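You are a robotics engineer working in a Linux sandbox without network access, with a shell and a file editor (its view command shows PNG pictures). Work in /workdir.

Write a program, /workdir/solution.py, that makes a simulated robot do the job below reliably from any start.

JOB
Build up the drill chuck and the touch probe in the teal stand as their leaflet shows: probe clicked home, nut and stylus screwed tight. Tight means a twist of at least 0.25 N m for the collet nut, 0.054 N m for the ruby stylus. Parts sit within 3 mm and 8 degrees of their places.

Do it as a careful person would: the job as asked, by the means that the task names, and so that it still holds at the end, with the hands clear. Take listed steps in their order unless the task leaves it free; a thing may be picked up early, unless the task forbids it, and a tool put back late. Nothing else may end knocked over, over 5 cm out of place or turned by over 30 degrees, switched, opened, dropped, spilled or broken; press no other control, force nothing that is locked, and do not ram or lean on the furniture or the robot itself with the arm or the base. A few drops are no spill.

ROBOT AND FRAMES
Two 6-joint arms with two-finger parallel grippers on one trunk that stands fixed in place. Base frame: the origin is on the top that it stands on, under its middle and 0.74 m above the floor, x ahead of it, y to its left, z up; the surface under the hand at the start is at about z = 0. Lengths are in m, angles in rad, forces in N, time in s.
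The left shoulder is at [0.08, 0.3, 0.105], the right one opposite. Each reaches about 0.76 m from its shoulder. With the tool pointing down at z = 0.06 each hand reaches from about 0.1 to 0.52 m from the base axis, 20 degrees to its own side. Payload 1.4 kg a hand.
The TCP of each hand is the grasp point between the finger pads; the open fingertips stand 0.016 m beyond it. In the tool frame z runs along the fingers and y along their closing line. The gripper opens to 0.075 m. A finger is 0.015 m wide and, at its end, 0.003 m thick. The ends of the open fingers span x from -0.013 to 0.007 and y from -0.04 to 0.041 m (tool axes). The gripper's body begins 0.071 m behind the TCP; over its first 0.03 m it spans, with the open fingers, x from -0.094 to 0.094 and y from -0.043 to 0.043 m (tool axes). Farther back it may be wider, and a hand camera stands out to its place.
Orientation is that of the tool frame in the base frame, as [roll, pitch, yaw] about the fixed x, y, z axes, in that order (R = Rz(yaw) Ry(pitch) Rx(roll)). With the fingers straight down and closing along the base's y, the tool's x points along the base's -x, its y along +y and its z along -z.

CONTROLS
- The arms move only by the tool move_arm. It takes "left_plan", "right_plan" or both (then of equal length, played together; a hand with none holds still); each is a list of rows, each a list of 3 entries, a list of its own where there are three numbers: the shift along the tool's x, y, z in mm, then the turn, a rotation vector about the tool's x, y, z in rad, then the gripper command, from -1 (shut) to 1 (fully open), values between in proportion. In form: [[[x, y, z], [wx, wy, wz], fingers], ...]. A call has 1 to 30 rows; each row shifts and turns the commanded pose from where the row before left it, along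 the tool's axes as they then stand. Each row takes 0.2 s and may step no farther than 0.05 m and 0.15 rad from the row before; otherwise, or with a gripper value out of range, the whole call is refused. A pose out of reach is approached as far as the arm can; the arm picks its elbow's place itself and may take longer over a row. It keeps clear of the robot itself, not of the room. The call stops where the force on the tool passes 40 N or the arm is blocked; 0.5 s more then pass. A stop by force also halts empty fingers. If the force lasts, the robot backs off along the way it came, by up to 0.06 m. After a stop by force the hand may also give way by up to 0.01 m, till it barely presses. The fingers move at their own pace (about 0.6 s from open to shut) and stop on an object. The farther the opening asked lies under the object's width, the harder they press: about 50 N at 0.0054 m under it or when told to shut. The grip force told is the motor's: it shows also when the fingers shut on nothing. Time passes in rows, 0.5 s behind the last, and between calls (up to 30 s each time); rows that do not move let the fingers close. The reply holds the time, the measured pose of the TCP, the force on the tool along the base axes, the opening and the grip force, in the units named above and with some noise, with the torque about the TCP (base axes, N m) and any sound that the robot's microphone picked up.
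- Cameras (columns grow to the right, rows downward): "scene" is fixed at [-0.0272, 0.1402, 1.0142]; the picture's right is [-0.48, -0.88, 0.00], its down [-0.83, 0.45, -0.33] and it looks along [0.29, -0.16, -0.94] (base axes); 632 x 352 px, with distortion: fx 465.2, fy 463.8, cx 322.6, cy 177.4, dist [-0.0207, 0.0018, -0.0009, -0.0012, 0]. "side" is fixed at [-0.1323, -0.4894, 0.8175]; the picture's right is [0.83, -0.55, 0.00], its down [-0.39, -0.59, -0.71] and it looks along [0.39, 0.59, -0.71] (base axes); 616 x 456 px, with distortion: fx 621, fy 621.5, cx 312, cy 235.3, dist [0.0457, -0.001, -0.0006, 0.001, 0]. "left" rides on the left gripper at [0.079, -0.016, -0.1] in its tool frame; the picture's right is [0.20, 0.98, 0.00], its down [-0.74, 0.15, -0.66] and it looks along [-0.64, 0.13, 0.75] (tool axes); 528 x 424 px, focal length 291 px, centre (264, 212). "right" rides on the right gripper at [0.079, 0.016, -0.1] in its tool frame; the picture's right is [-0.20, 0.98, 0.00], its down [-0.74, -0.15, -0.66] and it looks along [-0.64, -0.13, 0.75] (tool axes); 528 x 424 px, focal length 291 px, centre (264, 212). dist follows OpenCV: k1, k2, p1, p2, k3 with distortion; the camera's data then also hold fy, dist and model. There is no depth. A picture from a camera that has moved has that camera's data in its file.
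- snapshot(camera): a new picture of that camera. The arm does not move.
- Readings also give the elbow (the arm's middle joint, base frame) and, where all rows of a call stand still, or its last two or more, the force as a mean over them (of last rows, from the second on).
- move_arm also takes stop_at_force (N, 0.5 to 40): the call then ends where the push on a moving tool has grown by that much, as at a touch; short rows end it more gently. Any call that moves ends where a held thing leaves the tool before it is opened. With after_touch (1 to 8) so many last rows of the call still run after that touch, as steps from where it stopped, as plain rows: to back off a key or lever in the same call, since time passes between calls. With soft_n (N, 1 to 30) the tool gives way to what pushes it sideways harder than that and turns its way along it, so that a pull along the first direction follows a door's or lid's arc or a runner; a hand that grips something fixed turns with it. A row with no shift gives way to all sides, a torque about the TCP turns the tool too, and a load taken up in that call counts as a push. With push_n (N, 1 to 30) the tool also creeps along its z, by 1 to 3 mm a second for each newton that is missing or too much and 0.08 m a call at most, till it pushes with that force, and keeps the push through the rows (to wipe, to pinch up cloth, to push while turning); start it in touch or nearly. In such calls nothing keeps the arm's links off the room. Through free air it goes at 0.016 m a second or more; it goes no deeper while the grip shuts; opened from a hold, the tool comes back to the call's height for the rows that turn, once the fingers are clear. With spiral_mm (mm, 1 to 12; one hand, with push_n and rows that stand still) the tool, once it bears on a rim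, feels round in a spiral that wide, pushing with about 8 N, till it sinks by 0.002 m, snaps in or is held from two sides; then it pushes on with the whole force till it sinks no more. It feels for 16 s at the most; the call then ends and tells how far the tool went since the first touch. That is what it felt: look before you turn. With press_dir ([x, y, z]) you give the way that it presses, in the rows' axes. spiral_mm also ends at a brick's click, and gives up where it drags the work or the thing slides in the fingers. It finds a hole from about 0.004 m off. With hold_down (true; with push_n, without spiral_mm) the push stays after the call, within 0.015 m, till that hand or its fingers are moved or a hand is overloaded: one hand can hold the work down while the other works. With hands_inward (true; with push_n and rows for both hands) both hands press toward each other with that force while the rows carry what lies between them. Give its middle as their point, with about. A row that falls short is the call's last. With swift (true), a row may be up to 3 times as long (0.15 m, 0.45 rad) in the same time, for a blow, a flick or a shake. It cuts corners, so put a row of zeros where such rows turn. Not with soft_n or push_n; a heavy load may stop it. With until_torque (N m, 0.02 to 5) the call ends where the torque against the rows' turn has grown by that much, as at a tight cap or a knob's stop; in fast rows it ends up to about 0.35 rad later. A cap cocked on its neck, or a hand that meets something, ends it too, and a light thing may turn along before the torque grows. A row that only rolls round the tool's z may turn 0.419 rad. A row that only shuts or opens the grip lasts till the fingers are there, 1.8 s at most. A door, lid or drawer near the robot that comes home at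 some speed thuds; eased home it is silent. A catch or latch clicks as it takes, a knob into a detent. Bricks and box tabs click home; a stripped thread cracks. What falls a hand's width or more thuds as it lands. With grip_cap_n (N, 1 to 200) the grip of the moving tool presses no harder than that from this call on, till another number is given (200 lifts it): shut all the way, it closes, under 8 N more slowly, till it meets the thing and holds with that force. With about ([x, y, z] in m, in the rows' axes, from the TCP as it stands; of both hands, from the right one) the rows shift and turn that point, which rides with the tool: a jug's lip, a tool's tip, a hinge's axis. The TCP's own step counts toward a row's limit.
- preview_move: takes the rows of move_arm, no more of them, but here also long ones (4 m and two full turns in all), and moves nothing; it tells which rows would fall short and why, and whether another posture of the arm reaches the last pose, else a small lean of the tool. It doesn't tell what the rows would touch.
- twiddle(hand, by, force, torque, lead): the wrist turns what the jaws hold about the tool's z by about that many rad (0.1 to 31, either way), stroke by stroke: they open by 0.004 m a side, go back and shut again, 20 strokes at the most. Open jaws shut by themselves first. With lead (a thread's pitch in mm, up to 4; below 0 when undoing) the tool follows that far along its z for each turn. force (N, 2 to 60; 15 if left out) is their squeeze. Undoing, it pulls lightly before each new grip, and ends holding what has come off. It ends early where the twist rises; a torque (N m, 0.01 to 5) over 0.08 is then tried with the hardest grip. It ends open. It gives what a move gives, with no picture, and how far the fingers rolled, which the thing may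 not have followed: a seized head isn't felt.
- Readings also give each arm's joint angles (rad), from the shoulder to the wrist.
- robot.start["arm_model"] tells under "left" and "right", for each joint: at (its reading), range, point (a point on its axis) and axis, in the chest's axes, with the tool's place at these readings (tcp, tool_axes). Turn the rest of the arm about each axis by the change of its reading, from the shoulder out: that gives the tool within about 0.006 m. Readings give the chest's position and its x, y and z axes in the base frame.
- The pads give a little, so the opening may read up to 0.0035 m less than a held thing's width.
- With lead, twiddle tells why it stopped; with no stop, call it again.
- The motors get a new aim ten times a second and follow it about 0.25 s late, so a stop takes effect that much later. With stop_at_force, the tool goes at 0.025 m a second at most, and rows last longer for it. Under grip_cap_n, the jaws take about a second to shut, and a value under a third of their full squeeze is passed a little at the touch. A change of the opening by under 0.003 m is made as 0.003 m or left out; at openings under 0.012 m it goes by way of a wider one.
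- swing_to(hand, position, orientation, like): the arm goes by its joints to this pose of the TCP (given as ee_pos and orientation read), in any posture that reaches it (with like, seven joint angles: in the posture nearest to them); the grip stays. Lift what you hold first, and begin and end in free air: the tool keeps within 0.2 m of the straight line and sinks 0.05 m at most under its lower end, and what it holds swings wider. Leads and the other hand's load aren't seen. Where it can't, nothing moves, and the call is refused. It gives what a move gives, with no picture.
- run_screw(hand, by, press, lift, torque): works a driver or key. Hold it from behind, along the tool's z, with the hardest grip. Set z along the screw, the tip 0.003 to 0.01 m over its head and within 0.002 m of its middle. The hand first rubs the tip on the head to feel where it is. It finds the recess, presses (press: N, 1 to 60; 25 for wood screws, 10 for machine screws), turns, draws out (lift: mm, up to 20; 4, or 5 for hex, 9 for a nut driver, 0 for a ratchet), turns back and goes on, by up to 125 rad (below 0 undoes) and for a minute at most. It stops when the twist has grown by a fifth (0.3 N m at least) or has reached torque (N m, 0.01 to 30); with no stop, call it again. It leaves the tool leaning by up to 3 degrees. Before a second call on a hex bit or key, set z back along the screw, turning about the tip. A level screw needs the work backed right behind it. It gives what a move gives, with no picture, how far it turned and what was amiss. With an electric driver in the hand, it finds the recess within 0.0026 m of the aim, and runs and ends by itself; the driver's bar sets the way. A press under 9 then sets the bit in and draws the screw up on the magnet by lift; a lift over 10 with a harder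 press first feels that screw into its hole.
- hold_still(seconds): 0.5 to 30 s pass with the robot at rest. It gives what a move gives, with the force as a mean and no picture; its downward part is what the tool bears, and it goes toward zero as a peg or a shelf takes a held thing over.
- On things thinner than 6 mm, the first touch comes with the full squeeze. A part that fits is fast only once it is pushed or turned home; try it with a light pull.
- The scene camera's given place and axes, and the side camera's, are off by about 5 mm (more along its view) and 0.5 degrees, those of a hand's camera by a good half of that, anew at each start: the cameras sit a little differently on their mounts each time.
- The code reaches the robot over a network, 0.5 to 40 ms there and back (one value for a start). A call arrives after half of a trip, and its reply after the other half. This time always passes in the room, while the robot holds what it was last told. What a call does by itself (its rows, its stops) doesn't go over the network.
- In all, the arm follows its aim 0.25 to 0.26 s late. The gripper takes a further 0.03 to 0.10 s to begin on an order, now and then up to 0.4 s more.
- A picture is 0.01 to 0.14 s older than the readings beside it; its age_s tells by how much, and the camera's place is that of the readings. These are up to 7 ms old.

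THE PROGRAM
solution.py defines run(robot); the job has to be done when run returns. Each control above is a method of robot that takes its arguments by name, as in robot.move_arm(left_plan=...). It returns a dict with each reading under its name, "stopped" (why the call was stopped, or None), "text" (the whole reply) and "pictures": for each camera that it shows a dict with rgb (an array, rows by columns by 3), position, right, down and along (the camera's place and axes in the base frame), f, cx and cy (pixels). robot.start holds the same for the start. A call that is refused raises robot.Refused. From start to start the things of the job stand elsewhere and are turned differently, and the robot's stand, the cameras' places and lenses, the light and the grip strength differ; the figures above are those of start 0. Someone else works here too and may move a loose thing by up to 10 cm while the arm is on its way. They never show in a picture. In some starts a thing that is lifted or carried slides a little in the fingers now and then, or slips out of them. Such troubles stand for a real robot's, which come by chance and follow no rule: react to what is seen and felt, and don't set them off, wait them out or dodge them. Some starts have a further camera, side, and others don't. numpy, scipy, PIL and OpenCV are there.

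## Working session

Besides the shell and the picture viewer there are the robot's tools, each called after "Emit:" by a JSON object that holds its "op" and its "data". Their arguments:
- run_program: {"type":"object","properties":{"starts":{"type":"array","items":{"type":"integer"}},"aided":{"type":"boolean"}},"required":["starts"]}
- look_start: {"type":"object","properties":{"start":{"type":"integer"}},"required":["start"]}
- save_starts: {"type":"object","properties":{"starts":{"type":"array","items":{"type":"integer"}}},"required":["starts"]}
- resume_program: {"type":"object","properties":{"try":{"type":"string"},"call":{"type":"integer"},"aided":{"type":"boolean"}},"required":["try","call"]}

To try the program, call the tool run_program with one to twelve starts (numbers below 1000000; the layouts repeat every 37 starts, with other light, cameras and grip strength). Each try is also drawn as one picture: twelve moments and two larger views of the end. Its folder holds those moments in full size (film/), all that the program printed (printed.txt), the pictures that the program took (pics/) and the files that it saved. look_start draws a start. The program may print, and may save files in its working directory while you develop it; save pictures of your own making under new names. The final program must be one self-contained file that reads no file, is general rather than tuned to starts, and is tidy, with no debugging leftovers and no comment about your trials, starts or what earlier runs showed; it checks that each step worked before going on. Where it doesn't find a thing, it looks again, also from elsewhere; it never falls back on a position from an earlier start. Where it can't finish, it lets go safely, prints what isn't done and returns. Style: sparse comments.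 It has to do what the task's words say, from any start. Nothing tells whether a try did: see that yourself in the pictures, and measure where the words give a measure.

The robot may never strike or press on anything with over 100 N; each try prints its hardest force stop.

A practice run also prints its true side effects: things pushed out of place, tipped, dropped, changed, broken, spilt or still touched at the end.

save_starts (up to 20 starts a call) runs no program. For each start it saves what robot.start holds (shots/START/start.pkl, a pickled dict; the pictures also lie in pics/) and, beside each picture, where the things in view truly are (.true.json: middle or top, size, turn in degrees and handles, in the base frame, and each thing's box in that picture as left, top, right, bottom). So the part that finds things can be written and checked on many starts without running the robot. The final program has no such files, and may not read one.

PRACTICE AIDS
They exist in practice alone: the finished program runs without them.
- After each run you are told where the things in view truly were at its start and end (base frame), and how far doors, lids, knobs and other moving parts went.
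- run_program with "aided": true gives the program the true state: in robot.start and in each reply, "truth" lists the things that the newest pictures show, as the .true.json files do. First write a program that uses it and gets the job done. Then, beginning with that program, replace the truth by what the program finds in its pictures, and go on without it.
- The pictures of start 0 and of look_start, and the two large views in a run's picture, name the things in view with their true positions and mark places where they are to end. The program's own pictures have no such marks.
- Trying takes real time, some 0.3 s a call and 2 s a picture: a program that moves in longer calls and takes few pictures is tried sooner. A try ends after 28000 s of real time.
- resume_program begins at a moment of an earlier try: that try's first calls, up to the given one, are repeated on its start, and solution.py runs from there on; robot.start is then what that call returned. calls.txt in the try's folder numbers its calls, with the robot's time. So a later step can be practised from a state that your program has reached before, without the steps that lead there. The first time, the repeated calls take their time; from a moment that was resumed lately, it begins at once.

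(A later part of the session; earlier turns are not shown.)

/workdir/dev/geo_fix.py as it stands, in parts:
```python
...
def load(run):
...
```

```bash
cd /workdir && cat src/j_build.py src/k_job.py; cat dev/harness.py dev/x0.py dev/x6.py dev/sub.py
```

```text
# ---------------------------------------------------------------- putting a part on its seat

# Parts with a short spigot, which would topple if they were let go on the rim, and the push that seats it.
SPIGOT_PUSH = {"probe": 9, "stylus": 3}


def sight_in(cell, arm, host, views, shift, turn):
    """Measures the load, and what is to take it, in placed pictures."""
    part, rise = arm.load, 0
    if host:
        thought = host.T
        share = refit(cell, host, views, spread_in(host.T, 0.0004, 0.004))
        say('  host', round(share, 2), mm(gap(thought, host.T)))  #D
        if share < 0.5:
            host.T = thought
        rise = host.T[2, 3] - thought[2, 3]
        host.T = pose(-rise * Z) @ host.T
    thought = part.T
    share = refit(cell, part, views, spread_in(part.T, shift, turn))
    say('  sight', len(views), round(share, 2), mm(gap(thought, part.T))); check(cell, cell.robot.truth, [part.name])  #D
    for i, v in enumerate(views): keep(v, 'sight_%s%d' % (part.name, i), cell, [part] + [host] * bool(host))  #D
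    if share > 0.5:
        arm.load_pose = inv(arm.tool) @ pose(-rise * Z) @ part.T
    part.T = arm.tool @ arm.load_pose
    return share > 0.5


def push_at(arm, T, force):
    """The wrench at the TCP that pushes straight down at the place T."""
    return np.r_[-force * Z, np.cross(T[:3, 3] - arm.tool[:3, 3], -force * Z)]


def wiggle(arm, seat, force):
    """Pushes the load down while its aim spirals out and in again, so that a spigot on the rim finds the bore."""
    arm.relax()
    arm.push = push_at(arm, arm.load.T, force)
    centre = seat.at(arm.load.T[2, 3])[:3, 3] - arm.load.T[:3, 3]
    a = np.linspace(0, 6 * PI, 26)[:, None]
    arm.through(pose(centre + 0.004 * np.sin(a / 6) * (np.cos(a) * X + np.sin(a) * Y)) @ arm.tool)
    say('  wiggled', mm(arm.load.T[:3, 3] - seat.at(0)[:3, 3]), arm.force)  #D
    arm.relax()


def insert(cell, arm):
    """Brings the load over its seat and lowers it in, while the other hand's camera watches."""
    part, watcher = arm.load, cell.other(arm)
    seat = Seat(cell, part)

    def hover(above, within):
        arm.settle(seat.at(seat.mouth + above, roll) @ inv(arm.load_pose), within)

    def sight_again(shift, turn):
        sight_in(cell, arm, seat.host, [view for view in (cell.look(arm), cell.look(watcher, 0)) if view.placed], shift, turn)

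    room = seat.room(arm, inv(arm.load_pose), arm.grasp.opening)
    away = np.abs(arm.solve(seat.at(seat.mouth, ROLLS) @ inv(arm.load_pose), roughly=True) - arm.q).max(1)
    for i in np.argsort(0.0004 * np.nan_to_num(away, nan=9) - spread_out(room, 3))[:4]:
        roll = ROLLS[i]
        if room[i] > -0.002 and cell.travel(arm, arm.solve(seat.at(seat.mouth + HOVER, roll) @ inv(arm.load_pose)), 0.7):
            break
    else:
        raise Trouble(f"there is no way to the {part.name}'s seat")
    for _ in range(4):
        hover(HOVER, 0.002)
        views = [view for view in [check_hold(cell, arm)] if view.placed]
        foot = carry(part.T, grid([-0.005, 0.005], [-0.005, 0.005], part.z[0] + np.array([0.002 - HOVER, 0.002, 0.02])))
        for _ in range(2):
            views += filter(None, [cell.observe(watcher, foot, views, without=(part, seat.host))])
        if not sight_in(cell, arm, seat.host, views, 0.0025, 0.04) and not sight_in(cell, arm, seat.host, views, 0.005, 0.12):
            continue
        hover(0.006, 0.001)
        hover(0.003, 0.0005)
        sight_again(0.0008, 0.01)
        hover(0.002, 0.0004)
        st(arm, '  hover', seat.at(seat.mouth + 0.002, roll) @ inv(arm.load_pose))  #D
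        lower(arm, seat.at(seat.release, roll), seat.snug, [seat.mouth, seat.snug, seat.release])
        say('  height', mm(part.T[2, 3]))  #D
        if part.name in SPIGOT_PUSH or part.T[2, 3] > seat.inside:
            wiggle(arm, seat, SPIGOT_PUSH.get(part.name, 3))
        if part.name in SPIGOT_PUSH:
            sight_again(0.0015, 0.025)
            say('  height', mm(part.T[:3, 3] - seat.at(0)[:3, 3]))  #D
        if part.T[2, 3] < seat.inside:
            return
        arm.relax()
        arm.bearing = 1.0
        arm.shift((seat.mouth + 0.004 - part.T[2, 3]) * Z, 0.03)
    raise Trouble(f"the {part.name} doesn't go in")


def standing_height(cell, part):
    """Looks how high a part stands on its seat."""
    seat, views = Seat(cell, part), []
    top = seat.at(seat.home + part.z[-1])
    spots = carry(top, grid([-1, 1], [-1, 1], [0]) * (part.r[-1] + 0.002))
    for look in range(3):
        for arm in cell.arms:
            view = cell.observe(arm, spots, views, without=(part,)) if look else cell.look(arm, 0.5 * (not views))
            views += [view] if view and view.placed else []
        fits = []
        for height in (seat.home, seat.release + 0.004):
            part.T = seat.at(height)
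            fits.append((refit(cell, part, views, spread_in(part.T, [0.0006, 0.0006, 0.003], 0.015)), part.T))
        share, part.T = max(fits, key=lambda fit: fit[0])
        say('  standing', len(views), [(round(s, 2), mm(T[2, 3])) for s, T in fits], mm(part.T[:3, 3]), mm(part.T[:2, 2])); check(cell, cell.robot.truth, [part.name])  #D
        for i, v in enumerate(views): keep(v, 'stand_%s%d' % (part.name, i), cell, [part])  #D
        if share > 0.55:
            return part.T[2, 3]
    raise Trouble(f"the {part.name} isn't on its seat")


# ---------------------------------------------------------------- turning a part on its seat

TURN_GRIPS = {"chuck": (40, 8, 31.5, 10), "shank": (29, 10, 40, 10), "nut": (11, 8, 41, 10), "stylus": (8, 12, 14, 10),
              "probe": (24, 6, 40, 10)}


class Turner:
    """Takes a part that stands on its seat between the fingers, and turns it clockwise stroke by stroke."""

    def __init__(self, cell, part):
        self.part, self.seat, options = part, Seat(cell, part), []
        self.height, self.roll = part.T[2, 3], 0.0
        for arm in cell.arms:
            for lean in np.radians([0, 10, 18, 26, 34, 42, 50]):
                grasp = Grasp(arm, TURN_GRIPS[part.name], lean)
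                T = self.seat.at(self.height, ROLLS) @ grasp.hold
                poses = np.array([T, pose(-0.003 * Z) @ T, T @ pose(-0.04 * Z)])
                free = np.tile(room_along(cell, arm, poses, grasp.opening, (part,)) > 0.0005, 2)
                spans = (np.array([np.argmin(free[i:]) for i in range(len(ROLLS))]) - 1) * (ROLLS[1] - ROLLS[0])
                grasp.hold = spin(Z, ROLLS[spans.argmax()] + spans.max() / 2) @ grasp.hold
                options.append((min(spans.max(), 2.6), grasp))
        for arm in cell.arms:
            rest(cell, arm)
        for self.span, self.grasp in sorted(options, key=lambda option: 1.5 * option[1].lean - option[0])[:6]:
            self.arm = arm = self.grasp.arm
            arm.grip(self.grasp.opening)
            if self.span > 0.4 and cell.travel(arm, arm.solve(self.at(0.0) @ pose(-0.04 * Z))):
                break
        else:
            raise Trouble(f"the hands can't get at the {part.name}")
        say('  turner', arm.name, 'lean', np.degrees(self.grasp.lean).round(), 'span', np.degrees(self.span).round())  #D
        arm.grasp = self.grasp
        cell.look(arm)
        for back in (0.02, 0.008, 0):
            arm.move(self.at(0.0) @ pose(-back * Z), 0.04)
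            arm.settle(self.at(0.0) @ pose(-back * Z), 0.0012, 3)

    def at(self, roll):
        return self.seat.at(self.height, roll) @ self.grasp.hold

    def swing(self, roll):
        self.arm.through(self.at(np.linspace(self.roll, roll, int(abs(roll - self.roll) / 0.11) + 2)[1:]))
        self.arm.settle(self.at(roll), 0.0008, 4)
        self.roll = roll

    def grip(self, squeeze, stroke):
        """Swings the open fingers back for a stroke of this size and closes them."""
        self.swing(min(stroke, self.span) / 2)
        self.arm.grip(0, grip_cap_n=squeeze)
        if not -0.004 < self.arm.opening - self.grasp.width < 0.003:
            raise Trouble(f"the fingers missed the {self.part.name}")
        self.arm.relax()

    def turn(self, angle, push=0.0, **options):
        """Turns on, as far as the span goes, and pushes down meanwhile. Returns how far, and why it stopped if it did."""
        arm, axis, start = self.arm, self.seat.at(self.height), self.arm.tool
        angle = min(angle, self.roll + self.span / 2)
        arm.push = push_at(arm, axis, push)
        aims = axis @ spin(Z, np.linspace(0, -angle, int(angle / 0.09) + 2)[1:]) @ inv(axis) @ arm.frames(arm.aim)[-1]
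        q = arm.solve(aims)
        stopped = arm.follow(q[slack(q) > -0.02], **options) if slack(q[0]) > -0.02 else None
        turned = -gap(start, arm.tool)[5]
        self.roll -= turned if stopped else angle
        return turned, stopped

    def torque(self):
        lever = self.arm.tool[:3, 3] - self.seat.at(self.height)[:3, 3]
        return self.arm.torque[2] + np.cross(lever, self.arm.force)[2]

    def strain(self, most):
        """Turns on in small steps, until the torque is that high. Returns the torques felt."""
        readings = [0]
        while len(readings) < 11 and readings[-1] < most:
            self.turn(0.04)
            readings.append(self.torque())
        for _ in range(3):
            self.seat.cell.ask("hold_still", seconds=0.5)
            readings.append(self.torque())
        say('      strain', np.round(readings, 2), mm(self.arm.opening))  #D
        return readings[1:]

    def twist(self, squeeze, most):
        """The twist that the part takes: what a short stroke needs beyond the same stroke with open fingers."""
        self.swing(0.2)
        friction = np.median(self.strain(most))
        self.grip(squeeze, 0.4)
        twist = np.convolve(self.strain(most), np.ones(4) / 4, "valid").max() - friction
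        self.release()
        return twist

    def release(self):
        self.arm.relax()
        self.arm.grip(self.grasp.opening)

    def leave(self):
        self.swing(0.0)
        back_off(self.seat.cell, self.arm)


def turn_onto_keys(cell, part):
    """Turns a holder that stands on the socket's keys until its slots drop over them."""
    turner, turned, sunk = Turner(cell, part), 0, False
    while turned < 1.2 * PI and not sunk:
        turner.grip(20, turner.span)
        start = turner.arm.tool[2, 3]
        while turner.roll > 0.02 - turner.span / 2 and not sunk:
            turned += max(turner.turn(0.45, 9)[0], 0.1)
            sunk = turner.arm.tool[2, 3] < start - 0.0065
            say('    keys', np.degrees(turned).round(), mm(turner.arm.tool[2, 3] - start), np.round(turner.torque(), 2))  #D
        turner.release()
    turner.leave()


def click_home(cell, part):
    """Pushes a part down harder and harder, until its catch is heard."""
    turner = Turner(cell, part)
    turner.grip(200, 0)
    arm = turner.arm
    for force in range(4, 35, 3):
        arm.push = push_at(arm, part.T, force)
        stopped = arm.follow([arm.aim] * 3)
        say('   press', force, mm(arm.tool[:3, 3]), arm.force, stopped, cell.heard)  #D
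        if stopped or "snap" in cell.heard:
            break
    turner.release()
    turner.leave()


# For each thread: pitch, squeeze and push of the fingers, the twist that counts as tight here, and the one not to go beyond.
THREADS = {"nut": (0.0015, 42, 2, 0.38, 0.6), "stylus": (0.0007, 22, 1, 0.08, 0.3)}
THREAD_TURNS = 3.25 * 2 * PI


def screw_tight(cell, part):
    turner, (pitch, squeeze, push, tight, most) = Turner(cell, part), THREADS[part.name]
    twist, enough = 0, max(THREAD_TURNS, part.turned) + 3 * PI
    while twist < tight and part.turned < enough:
        stroke = max(THREAD_TURNS + 0.1 - part.turned, 0.8)
        turner.grip(squeeze, stroke)
        angle, stopped = turner.turn(stroke, push, until_torque=0.7 * most)
        say('   stroke', np.degrees(part.turned + angle).round(), stopped, np.round(turner.torque(), 2), mm(turner.arm.opening), turner.arm.force)  #D
        turner.release()
        part.turned += max(angle, 0.5)
        turner.height = max(turner.seat.home, turner.height - pitch * angle / 2 / PI)
        if stopped or part.turned > THREAD_TURNS:
            twist = turner.twist(squeeze, most)
            say('   twist', twist.round(3), cell.heard); cell.picture(turner.arm.name); check(cell, cell.robot.truth, [part.name, 'probe', 'chuck'])  #D
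    turner.leave()
    if twist < tight:
        raise Trouble(f"the {part.name} doesn't get tight")


# ---------------------------------------------------------------- the job

def finish(cell, part):
    """Makes a part that stands on its seat fast there, and sees that it is home."""
    home = Seat(cell, part).home
    height = standing_height(cell, part)
    if part.name in ("chuck", "shank") and height > home + 0.004:
        turn_onto_keys(cell, part)
    elif part.name == "probe" and "snap" not in cell.heard:
        click_home(cell, part)
    elif part.name in THREADS:
        screw_tight(cell, part)
    elif height < home + 0.003:
        part.T = frame([*part.T[:2, 3], home], Z)
        return
    if standing_height(cell, part) > home + (0.0015 if part.name == "probe" and "snap" not in cell.heard else 0.003):
        raise Trouble(f"the {part.name} isn't home")
    part.T = frame([*part.T[:2, 3], home], Z)


def free_hands(cell):
    """Puts down what a hand holds, and takes the open hands out from among the things."""
    for arm in cell.arms:
        arm.push = np.zeros(6)
        if part := arm.load:
            seat = Seat(cell, part)
            if norm(part.T[:2, 3] - seat.at(0)[:2, 3]) < 0.01 and part.T[2, 3] < seat.mouth + HOVER:
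                arm.shift((seat.mouth + HOVER - part.T[2, 3]) * Z, 0.03)
            if not put_down(cell, arm, *resting_places(cell, part)):
                lower(arm, pose(-part.T[2, 3] * Z) @ part.T, 0, [0.03])
                let_go(cell, arm)
        elif arm.grasp and cell.clearance(arm, arm.q) < 0.02:
            let_go(cell, arm)


def build_in(cell, part):
    if not Seat(cell, part).holds_part():
        arm = fetch(cell, part)
        cell.heard, part.turned = "", 0.0
        insert(cell, arm)
        let_go(cell, arm)
    finish(cell, part)


def persist(cell, step, part, attempts):
    """Tries a step until it works, and looks anew after each trouble. Returns the last trouble if it never works."""
    for attempt in range(attempts):
        cell.whim = 0.002 * attempt
        try:
            if attempt or any(arm.load for arm in cell.arms):
                free_hands(cell)
            handled, cell.handled = cell.handled, None
            if attempt and handled not in (None, part):
                search(cell, handled)
            if attempt or part.T is None:
                search(cell, part)
            return step(cell, part)
        except (Trouble, cell.robot.Refused) as trouble:
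            say('TROUBLE', part.name, cell.robot.last['clock'], trouble)  #D
            reason = trouble
    return reason


def get_to_know(cell):
    views = find_place(cell)
    for counts in ((7, 7), (3, 3)):
        views = views + survey(cell, counts)
        fit_leaflets(cell, views)
        for part in sorted(cell.loose, key=lambda part: -part.mass):
            if part.T is None:
                locate(cell, part, views, first=known_places(cell, part), propped=False)
        if all(part.T is not None for part in cell.loose):
            break
    cell.floor = 0
    check(cell, cell.robot.truth)  #D


def run(robot):
    cell = Cell(robot)
    try:
        get_to_know(cell)
        dump(cell, 'before_rescue')  #D
        for part in cell.loose[1:]:
            if part.T is not None:
                persist(cell, rescue, part, 3)
        while cell.loose:
            say('=====', cell.loose[0].name, robot.last['clock'], len(robot.log) - 1, round(time.time() - T0)); dump(cell, 'before_' + cell.loose[0].name)  #D
            if trouble := persist(cell, build_in, cell.loose[0], 8):
                raise trouble
            cell.loose.pop(0)
    except (Trouble, robot.Refused) as trouble:
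        print(f"Stopped because {trouble}. Not built in: {', '.join(part.name for part in cell.loose)}.")
    try:
        free_hands(cell)
        for arm in cell.arms:
            rest(cell, arm)
    except (Trouble, robot.Refused) as trouble:
        print(f"The hands are not clear: {trouble}.")


# ---- dev harness
import pickle, time, os, sys, traceback
np.set_printoptions(precision=4, suppress=True, linewidth=200)
LOGF = open('dev.txt', 'w')
def say(*a):
    print(*a, file=LOGF, flush=True)
KEPT = [0]
def mm(v): return (np.asarray(v) * 1000).round(1)
class Log:
    def __init__(s, robot):
        s.r = robot; s.log = [('start', {}, robot.start)]; s.start = robot.start; s.Refused = robot.Refused; s.truth = {}; s.note(robot.start); s.n = 0
    def note(s, r):
        for t in r.get('truth') or []: s.truth[t['name']] = t
    def __getattr__(s, n):
        def f(**k):
            r = getattr(s.r, n)(**k); s.log.append((n, k, r)); s.note(r); s.last = r if 'clock' in r else s.__dict__.get('last')
            return r
        return f
    def save(s):
        out = []
        for n, k, r in s.log:
            r = dict(r); r['pictures'] = {a: dict(b) for a, b in dict(r.get('pictures', {})).items()}; out.append((n, k, r))
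        pickle.dump(out, open('log.pkl', 'wb'))
def flat(o):
    if isinstance(o, (Cell,)): return ('@cell',)
    if isinstance(o, (View, Solid, Arm)): return ('@', type(o).__name__, {k: (('@part', v.name) if k == 'load' and v else ('@grasp', {a: b for a, b in v.__dict__.items() if a != 'arm'}) if k == 'grasp' and v else flat(v)) for k, v in o.__dict__.items() if k not in ('image', 'maps')})
    if isinstance(o, list): return [flat(x) for x in o]
    if isinstance(o, dict): return {k: flat(x) for k, x in o.items()}
    return o
def unflat(o, cell):
    if isinstance(o, tuple) and len(o) and isinstance(o[0], str):
        if o[0] == '@cell': return cell
        if o[0] == '@part': return cell.parts[o[1]]
        if o[0] == '@grasp':
            x = object.__new__(Grasp); x.__dict__.update(o[1]); return x
        if o[0] == '@':
            x = object.__new__(globals()[o[1]]); x.__dict__.update({k: unflat(v, cell) for k, v in o[2].items()})
            if o[1] == 'View': x.maps = {}; x.image = cv2.GaussianBlur(x.rgb.astype(np.float32), (0, 0), 0.6)
            return x
    if isinstance(o, list): return [unflat(x, cell) for x in o]
    if isinstance(o, dict): return {k: unflat(x, cell) for k, x in o.items()}
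    return o
def dump(cell, name, **extra):
    d = {k: flat(v) for k, v in cell.__dict__.items() if k != 'robot'}; d['loose'] = [('@part', p.name) for p in cell.loose]; d['handled'] = None
    pickle.dump((d, flat(extra)), open(name + '.pkl', 'wb')); say('state', name, 'clock', cell.robot.last['clock'])
def restore(robot, path):
    d, extra = pickle.load(open(path, 'rb')); cell = object.__new__(Cell); cell.robot = robot
    cell.parts = unflat(d.pop('parts'), cell)
    for k, v in d.items(): setattr(cell, k, unflat(v, cell))
    for a in cell.arms:
        for k, v in dict(helping=False, grasp=None, command=a.aim, bearing=1., push=np.zeros(6)).items(): a.__dict__.setdefault(k, v)
    for a in cell.arms:
        if a.grasp: a.grasp.arm = a
    cell.__dict__.setdefault('whim', 0.); cell.__dict__.setdefault('handled', None)
    cell.__dict__.setdefault('loose', [cell.parts[n] for n in ORDER])
    if not cell.__dict__.get('fixed_cameras'): cell.fixed_cameras = {}
    for n, p in cell.parts.items(): p.__dict__.update({k: v for k, v in Part(n).__dict__.items() if k != 'T'})
    return cell, unflat(extra, cell)
TRUE = {'chuck': 'collet chuck', 'shank': 'probe shank', 'probe': 'touch probe', 'collet': 'gold collet', 'drill': 'twist drill', 'nut': 'collet nut', 'stylus': 'ruby stylus'}
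def check(cell, truth, only=None, o=None):
    d = truth.get('twist drill')
    if not truth: return
    o = cell.__dict__.setdefault('_o', None) if o is None else o
    if o is None: o = cell._o = np.array([.257, d['centre'][1] + .2105, 0])
    for n, p in cell.parts.items():
        t = truth.get(TRUE[n])
        if t and (only is None or n in only): say('   ', n, 'true', mm(t['centre'] - o), t['tilt'], t['yaw'], 'mine-true', None if p.T is None else (mm(carry(p.T, np.array([p.middle * Z]))[0] - t['centre'] + o), round(np.degrees(tilt(p.T)))))
def keep(view, name, cell=None, parts=()):
    im = cv2.resize((255 * (view.rgb[..., ::-1] / 255) ** .8).astype(np.uint8), None, fx=2, fy=2, interpolation=cv2.INTER_CUBIC)
    for p in parts:
        for x, y in view.project(view.edges_of(p, cell.solids())[:, :3]): cv2.circle(im, (int((2 * x + .5) * 16), int((2 * y + .5) * 16)), 12, (0, 0, 255), -1, cv2.LINE_AA, 4)
    KEPT[0] += 1; cv2.imwrite('%03d_%s.jpg' % (KEPT[0], name), im)
def resume(robot, path):
    r = Log(robot); cell, ex = restore(r, '/workdir/runs/' + path + '.pkl'); r.last = robot.start
    return r, cell, ex
def st(arm,n,T=None):
    say(n,'tcp',mm(arm.tool[:3,3]),*(() if T is None else ('miss',mm(gap(arm.tool,T)))),'lag',mm(arm.aim-arm.q),mm(gap(chain(arm.q)[-1],chain(arm.aim)[-1])[:3]),'F',arm.force.round(1),'open',mm(arm.opening))
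T0=time.time()
run_=run
def run(robot):
    r=Log(robot)
    try: run_(r)
    finally:
        say('END',r.last['clock'],len(r.log)-1,round(time.time()-T0));r.save()
run_=run
travel_=Cell.travel
FELL=set();RNG=np.random.default_rng(int(time.time()))
def travel(self,arm,goal,pace=1.0):
    if arm.load and arm.load.name not in FELL and slack(goal)>0:
        way=Router(self,arm,goal).way()
        if way is not None:
            FELL.add(arm.load.name)
            rows=arm.rows_through(way[1:],pace);arm.follow(rows[:int(len(rows)*RNG.uniform(.15,.75))+1])
            say('DROP',arm.load.name,mm(arm.load.T[:3,3]),len(self.robot.log))
            arm.grip(arm.opening+.02);arm.grip(0)
    return travel_(self,arm,goal,pace)
Cell.travel=travel
persist_=persist
def persist(cell,step,part,attempts): return persist_(cell,step,part,min(attempts,5))
def run(robot):
    r=Log(robot)
    try: run_(r)
    finally:
        say('END',r.last['clock'],len(r.log)-1,round(time.time()-T0));r.save()
def sub(p,*pairs):
    s=open(p).read()
    for a,b in pairs:
        assert s.count(a)==1,(p,a,s.count(a))
        s=s.replace(a,b)
    open(p,'w').write(s)
```

```bash
cd /workdir && ls runs | tail -12; grep -n -A40 "def shove\|def plan_shove\|class Shove" dev/h_grasp_with_shove.txt | head -90; cat dev/replay.py; cat dev/t16.py; cat dev/lib.py | head -40
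```

```text
036_start2
036_start21
036_start29
036_start34
036_start35
036_start6
037_start12
037_start15
037_start17
037_start3
037_start5
037_start8
155:def shoves(cell, part):
156-    """Ways of sliding a hemmed-in part into the open with the shut fingertips: rating, arm, first pose, shift."""
157-    lying, axis = np.sin(tilt(part.T)) > 0.5, part.T[:3, 2]
158-    angles = np.arctan2(axis[1], axis[0]) + np.radians([0, 12, -12, 25, -25] if lying else [0, 30, 60, 90, 120, 150])
159-    balls, lengths, found = moved_balls(part.T, part.balls), np.arange(12) * 0.01, []
160-    for angle in np.r_[angles, angles + PI]:
161-        way = np.array([np.cos(angle), np.sin(angle), 0])
162-        space = cell.room_for(balls + lengths[:, None, None] * np.r_[way, 0], (part,), 1)
163-        gain = np.where(np.minimum.accumulate(space) > min(space[0], 0) - 0.003, space.clip(0, 0.03) - 0.08 * lengths, -1)
164-        gain[:3] = -1
165-        if gain.max() < -0.5:
166-            continue
167-        end = 0 if (way @ axis if lying else axis[2]) > 0 else -1
168-        spot, radius, n = carry(part.T, np.array([part.z[end] * Z]))[0], part.r[end], 500
169-        offsets = cell.random.uniform(-0.4, 0.4, (n, 2)) @ np.array([np.cross(Z, way), Z]) * radius
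170-        tips = spot - 0.008 * way + (offsets - 0.003 * Z if lying else 0.006 * Z - part.r.max() * way)
171-        first = frame(tips, cell.random.normal(size=(n, 3)) * 0.4 - Z, cell.random.normal(size=(n, 3))) @ inv(FINGERTIP)
172-        shift = (lengths[gain.argmax()] + 0.006) * way
173-        for arm in cell.arms:
174-            room = room_along(cell, arm, pose(np.array([0, 0.025, 0.05])[:, None, None] * Z) @ first, 0)
175-            ok = room > 0
176-            if ok.any():
177-                onward = np.vstack([np.linspace(shift, 0.2 * shift, 5), shift + 0.04 * Z])
178-                room[ok] = np.minimum(room[ok], room_along(cell, arm, pose(onward[:, None]) @ first[ok], 0, (part,)))
179-            if room.max() > 0.0005:
180-                straight = abs(way @ axis) if lying else 1
181-                found.append((gain.max() + 3 * min(room.max(), 0.003) + 0.05 * straight, arm, first[room.argmax()], shift))
182-    return found
exec(open('/workdir/dev/lib.py').read())
class Fake:
    Refused=KeyError
    def snapshot(s,camera): return s.r
def views_from(run,state,a,b):
    cell,ex=restore(Fake(),f'/workdir/runs/{run}/before_{state}.pkl');L=pickle.load(open(f'/workdir/runs/{run}/log.pkl','rb'));V=[];truth={}
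    for i,(n,k,r) in enumerate(L[:b]):
        for t in r.get('truth') or []: truth[t['name']]=t
        if i<a: continue
        if 'left_ee_pos' in r:
            for arm in cell.arms: arm.read(r)
        if n=='snapshot':
            cell.robot.r=r;c=k['camera']
            v=cell.look(cell.arms[c=='right'],0) if c in('left','right') else cell.picture(c,cell.fixed_cameras[c])
            v.i=i;V.append(v)
    return cell,V,truth
exec(open('/workdir/dev/lib.py').read())
def lay_open(cell,part,picks,places,onward):
    print('   lay_open',part.name,len(picks),mm(most_room(picks)),len(places),mm(onward.max()),[mm(rate_places(cell,part,g,places,onward).max()) for g in picks[:6]])
for run in sys.argv[1:]:
    cell,ex=restore(None,f'/workdir/runs/{run}/before_chuck.pkl');t0=time.time()
    cell.keep_out=[Solid(cones=[(0, 0, 560, 900, 170, 170), *[(60, y, 0, 100, 62, 62) for y in (-300, 300)]], T=cell.robot_pose)]
    print(run,[(p.name,mm(most_room(ways_to_take(cell,p)))) for p in cell.loose],round(time.time()-t0,1))
    for p in cell.loose[1:]: rescue(cell,p)
    print(round(time.time()-t0,1))
import sys,glob,pickle,json,time,os
for f in sorted(glob.glob('/workdir/src/[a-z]_*.py')): exec(compile(open(f).read(),f,'exec'))
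np.set_printoptions(precision=4,suppress=True,linewidth=200)
LAY=pickle.load(open('/workdir/dev/layouts.pkl','rb'))
def origin(start): return np.array([.257,[t for t in LAY[start%37] if t['name']=='twist drill'][0]['centre'][1]+.2105,0])
def draw(v,pts=(),sc=2,col=(0,0,255),im=None,gamma=.8):
    if im is None: im=cv2.resize((255*(v.rgb[...,::-1]/255)**gamma).astype(np.uint8),None,fx=sc,fy=sc,interpolation=cv2.INTER_CUBIC)
    if len(pts):
        for x,y in v.project(np.asarray(pts)[:,:3]): cv2.circle(im,(int(round(((x+.5)*sc-.5)*16)),int(round(((y+.5)*sc-.5)*16))),14,col,-1,cv2.LINE_AA,4)
    return im
def mont(ims,cols,name='/workdir/tmp/m.png'):
    h=max(i.shape[0] for i in ims);w=max(i.shape[1] for i in ims)
    ims=[cv2.copyMakeBorder(i,0,h-i.shape[0],0,w-i.shape[1],cv2.BORDER_CONSTANT) for i in ims]
    while len(ims)%cols: ims.append(ims[0]*0)
    cv2.imwrite(name,np.vstack([np.hstack(ims[r:r+cols]) for r in range(0,len(ims),cols)]))
def shot(i): return pickle.load(open(f'/workdir/shots/{i}/start.pkl','rb'))
exec(open('/workdir/dev/harness.py').read().replace("open('dev.txt', 'w')",'sys.stdout'))
```

```bash
cd /workdir && python - <<'E'
import pickle
L=pickle.load(open('runs/037_start8/log.pkl','rb'))
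for i,(n,k,r) in enumerate(L):
    if n=='preview_move' and 'fall short' in r['text']:
        print(i,k,r['text'][:420]); print()
E
grep -n "no way\|TROUBLE\|DROP\|=====" runs/037_start8/dev.txt | head -40
```

```text
100 {'left_plan': [[[-4.167631374763447, -1.535845285205839, 54.598497082123316], [0.010398383119615313, -0.008638877774972775, -0.002377055217707757], -0.026666666666666505]]} left hand would fall short: row 1 (row 1: the arm would meet the robot's body; short by 0.035 m and 0.0 rad; no clear posture reaches the last pose from here; it does with the tool turned by [0.087, -0.227, 0.07] rad about the base axes)

250 {'right_plan': [[[5.381450684008193, 1.8207496072226992, 51.812703952662076], [-0.0059578572078762505, 0.0015704950107771098, -0.010487092811000862], 0.5466666666666666]]} right hand would fall short: row 1 (row 1: the arm would meet the robot's body; short by 0.01 m and 0.0 rad; no clear posture reaches the last pose from here; it does with the tool turned by [-0.227, 0.035, -0.105] rad about the base axes)

290 {'right_plan': [[[3.8008087663975454, 1.8532060560823986, 55.74506095421967], [-0.015341502065793983, -2.5983630703129553e-05, 0.0065979569667816915], 0.3866666666666667]]} right hand would fall short: row 1 (row 1: the arm would meet the robot's body; short by 0.019 m and 0.0 rad; no clear posture reaches the last pose from here)

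296 {'left_plan': [[[4.0474181699210465, 2.360618737207454, 53.703265213368155], [0.0017667381330148666, 0.010485936525527921, -0.016203267441334237], 0.3866666666666667]]} left hand would fall short: row 1 (row 1: the arm would meet the robot's body; short by 0.016 m and 0.0 rad; no clear posture reaches the last pose from here; it does with the tool turned by [-0.14, 0.506, -0.017] rad about the base axes)

302 {'right_plan': [[[2.621690341899241, 4.299818455213988, 55.09120716562882], [-0.011221699383894855, 0.006446633368268734, -0.0033563808970589787], 0.3866666666666667]]} right hand would fall short: row 1 (row 1: the arm would meet the robot's body; short by 0.019 m and 0.0 rad; no clear posture reaches the last pose from here)

308 {'left_plan': [[[-1.5062016908845566, 1.19245684834135, 54.580885537253096], [0.005365553895146747, -0.006081808418901722, -0.0015548011788674772], 0.3866666666666667]]} left hand would fall short: row 1 (row 1: the arm would meet the robot's body; short by 0.014 m and 0.0 rad; no clear posture reaches the last pose from here; it does with the tool turned by [-0.105, 0.506, 0.035] rad about the base axes)

311 {'left_plan': [[[-1.0987539349482656, -1.2226493585340203, 51.44396839271001], [0.008998780764128524, -0.012284376565971623, -0.00335216732365086], 0.2533333333333334]]} left hand would fall short: row 1 (row 1: the arm would meet the robot's body; short by 0.01 m and 0.0 rad; no clear posture reaches the last pose from here; it does with the tool turned by [-0.314, 0.384, -0.192] rad about the base axes)

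314 {'left_plan': [[[-0.5094619573138004, -0.5813019870344257, 52.58376950838607], [-0.004106938289042324, -0.0005451485599645947, 0.003486891186984579], 0.2533333333333334]]} left hand would fall short: row 1 (row 1: the arm would meet the robot's body; short by 0.012 m and 0.0 rad; no clear posture reaches the last pose from here; it does with the tool turned by [-0.209, 0.471, -0.105] rad about the base axes)

330 {'right_plan': [[[1.5121905235335187, 2.124062513642708, 53.77924746349309], [0.000628505059392636, 0.003913188340747299, -0.00893448282654812], 0.3866666666666667]]} right hand would fall short: row 1 (row 1: the arm would meet the robot's body; short by 0.019 m and 0.0 rad; no clear posture reaches the last pose from here)

333 {'right_plan': [[[2.1178170386534356, 3.479787086697203, 50.43197250861834], [-0.008116103710806441, -0.010363567382504362, -7.70168112708488e-05], 0.3866666666666667]]} right hand would fall short: row 1 (row 1: the arm would meet the robot's body; short by 0.014 m and 0.0 rad; no clear posture reaches the last pose from here; it does with the tool turned by [0.279, 0.419, -0.157] rad about the base axes)

339 {'left_plan': [[[-0.06905149019825751, 1.160586313046036, 52.48335078591041], [-0.001805856106670325, 0.0008251364390277993, -0.0008421423582477862], 0.3866666666666667]]} left hand would fall short: row 1 (row 1: the arm would meet the robot's body; short by 0.012 m and 0.0 rad; no clear posture reaches the last pose from here; it does with the tool turned by [-0.157, 0.506, 0.0] rad about the base axes)

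344 {'right_plan': [[[40.96718491459742, -11.818353483370444, 33.92588886449766], [-0.01321727983737759, 0.002982173710321071, -0.005758393189815083], -0.026666666666666505]]} right hand would fall short: row 1 (row 1: the arm would meet the robot's body; short by 0.025 m and 0.0 rad; no clear posture reaches the last pose from here)

349 {'left_plan': [[[-0.5318043595212707, -0.5016083652011282, 52.920242995875135], [-0.0027524566111188946, 0.002044075449792497, -0.005332656626246058], 0.2533333333333334]]} left hand would fall short: row 1 (row 1: the arm would meet the robot's body; short by 0.011 m and 0.0 rad; no clear posture reaches the last pose from here; it does with the tool turned by [-0.262, 0.436, -0.122] rad about the base axes)

352 {'left_plan': [[[0.498740114999785, -0.5753198550932891, 53.83367424111041], [0.0028070013963568557, 0.005160600245214108, 0.003773425943400607], 0.3866666666666667]]} left hand would fall short: row 1 (row 1: the arm would meet the robot's body; short by 0.014 m and 0.0 rad; no clear posture reaches the last pose from here; it does with the tool turned by [-0.105, 0.506, 0.035] rad about the base axes)

358 {'right_plan': [[[2.512449611629164, 2.276379533665107, 53.0168581713976], [-0.0018659997174404724, -0.0027178859645446323, 0.0025783514029677785], 0.3866666666666667]]} right hand would fall short: row 1 (row 1: the arm would meet the robot's body; short by 0.016 m and 0.0 rad; no clear posture reaches the last pose from here)

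369 {'right_plan': [[[2.313007261393274, 5.891294560064999, 56.423148445870595], [-0.01109439862040048, 0.005624129357500031, 0.005135859951458498], 0.3866666666666667]]} right hand would fall short: row 1 (row 1: the arm would meet the robot's body; short by 0.018 m and 0.0 rad; no clear posture reaches the last pose from here)

375 {'left_plan': [[[0.5354927790705011, 1.3735551888318034, 56.105936414334344], [-3.681051083651873e-05, 0.0010140819125498877, -0.000964679378501228], 0.3866666666666667]]} left hand would fall short: row 1 (row 1: the arm would meet the robot's body; short by 0.016 m and 0.0 rad; no clear posture reaches the last pose from here; it does with the tool turned by [-0.14, 0.506, -0.035] rad about the base axes)

378 {'left_plan': [[[-0.10417635505063916, -2.469316984416662, 52.70311884454185], [0.003489398762915883, -0.010654708943651498, -0.009184033030792653], 0.2533333333333334]]} left hand would fall short: row 1 (row 1: the arm would meet the robot's body; short by 0.01 m and 0.0 rad; no clear posture reaches the last pose from here; it does with the tool turned by [-0.314, 0.367, -0.192] rad about the base axes)

384 {'right_plan': [[[5.221446375265781, 4.123599019140986, 56.95239876882862], [0.0024711621976211116, 0.014701509188336069, -0.006317341475380163], 0.3866666666666667]]} right hand would fall short: row 1 (row 1: the arm would meet the robot's body; short by 0.021 m and 0.0 rad; no clear posture reaches the last pose from here)

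390 {'left_plan': [[[0.6566992888427658, 1.3122859487098455, 54.58934397518622], [-0.008053550157787939, -8.46544187310068e-05, 0.005517697989215007], 0.3866666666666667]]} left hand would fall short: row 1 (row 1: the arm would meet the robot's body; short by 0.014 m and 0.0 rad; no clear posture reaches the last pose from here; it does with the tool turned by [-0.105, 0.506, 0.035] rad about the base axes)

393 {'left_plan': [[[-1.3697920811509001, -0.8958775606137757, 52.12680279156148], [0.002325458696372094, -0.015983752116995608, -0.0023760473873777614], 0.2533333333333334]]} left hand would fall short: row 1 (row 1: the arm would meet the robot's body; short by 0.01 m and 0.0 rad; no clear posture reaches the last pose from here; it does with the tool turned by [-0.227, 0.454, -0.105] rad about the base axes)

409 {'right_plan': [[[1.3105664015138352, 3.3694221960362953, 53.61372668114715], [-0.00042602528877844117, -0.0012049776257940183, -0.0067962453220947], 0.3866666666666667]]} right hand would fall short: row 1 (row 1: the arm would meet the robot's body; short by 0.017 m and 0.0 rad; no clear posture reaches the last pose from here; it does with the tool turned by [0.0, 0.524, 0.087] rad about the base axes)

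412 {'right_plan': [[[0.5538779974468278, 1.8003925823401878, 54.838361446730126], [-0.01155638318492871, 0.0050717309707222534, -0.003829923223678151], 0.3866666666666667]]} right hand would fall short: row 1 (row 1: the arm would meet the robot's body; short by 0.017 m and 0.0 rad; no clear posture reaches the last pose from here)

418 {'left_plan': [[[0.7757260176757264, -2.421548701151806, 57.14146265953025], [0.009863845530192362, 0.0026153038793827466, -0.004738806057122289], 0.3866666666666667]]} left hand would fall short: row 1 (row 1: the arm would meet the robot's body; short by 0.016 m and 0.0 rad; no clear posture reaches the last pose from here; it does with the tool turned by [-0.14, 0.506, -0.017] rad about the base axes)

424 {'right_plan': [[[0.550892241446721, 1.7324641639259313, 54.97669603149726], [-0.006810677358545738, 0.0039271874519888695, -0.007391446283654118], 0.3866666666666667]]} right hand would fall short: row 1 (row 1: the arm would meet the robot's body; short by 0.018 m and 0.0 rad; no clear posture reaches the last pose from here)

430 {'left_plan': [[[2.712820762205359, 0.7809865381439756, 55.173603229047295], [-0.005899508941408499, 0.012184246191894016, -0.009290056222829815], 0.2533333333333334]]} left hand would fall short: row 1 (row 1: the arm would meet the robot's body; short by 0.013 m and 0.0 rad; no clear posture reaches the last pose from here; it does with the tool turned by [-0.227, 0.471, -0.087] rad about the base axes)

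433 {'left_plan': [[[-0.7606066983895099, -0.37375220778654683, 51.96880345713161], [-0.006587305081558477, 0.004304186318541668, 0.008797253887638082], 0.3866666666666667]]} left hand would fall short: row 1 (row 1: the arm would meet the robot's body; short by 0.015 m and 0.0 rad; no clear posture reaches the last pose from here; it does with the tool turned by [-0.035, 0.524, 0.087] rad about the base axes)

436 {'left_plan': [[[-0.5637788256224741, 0.5382329534874535, 52.37671890183501], [-0.00592660952760853, -0.009871913924405742, -0.012705583704561055], 0.2533333333333334]]} left hand would fall short: row 1 (row 1: the arm would meet the robot's body; short by 0.01 m and 0.0 rad; no clear posture reaches the last pose from here; it does with the tool turned by [-0.314, 0.367, -0.175] rad about the base axes)

42:===== chuck 132.4 57 224
48:DROP chuck [-94.  108.4  60.8] 81
49:TROUBLE chuck 194.9 the chuck slipped out of the fingers
66:  no way to take chuck left -14.0 -105.0
117:===== shank 467.5 247 568
119:  no way to take shank right 10.0 -35.0
124:DROP shank [-64.9 -71.6 102.3] 270
125:TROUBLE shank 502.2 the shank slipped out of the fingers
143:  no way to take shank right 18.0 72.0
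144:  no way to take shank left 18.0 -65.0
145:  no way to take shank right 18.0 72.0
146:  no way to take shank left 18.0 -72.0
147:  no way to take shank left 28.0 -35.0
148:  no way to take shank left 28.0 -52.0
149:TROUBLE shank 628.9 the hands can't get at the shank
166:  no way to take shank right 18.0 72.0
167:  no way to take shank right 18.0 80.0
168:  no way to take shank left 18.0 -65.0
169:  no way to take shank right -14.0 120.0
170:  no way to take shank left 28.0 -45.0
171:  no way to take shank left 18.0 -72.0
172:  no way to take shank right 18.0 72.0
173:TROUBLE shank 768.0 the hands can't get at the shank
193:  no way to take shank right 18.0 72.0
194:  no way to take shank left 18.0 -65.0
195:  no way to take shank left 28.0 -35.0
196:  no way to take shank right 18.0 72.0
197:  no way to take shank left 18.0 -72.0
198:  no way to take shank left 28.0 -52.0
199:TROUBLE shank 873.6 the hands can't get at the shank
217:  no way to take shank right 18.0 80.0
218:  no way to take shank right 18.0 72.0
219:  no way to take shank left 18.0 -65.0
220:  no way to take shank right 18.0 72.0
221:  no way to take shank left 28.0 -52.0
222:  no way to take shank left 18.0 -80.0
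223:  no way to take shank left 28.0 -35.0
224:TROUBLE shank 1005.0 the hands can't get at the shank
```

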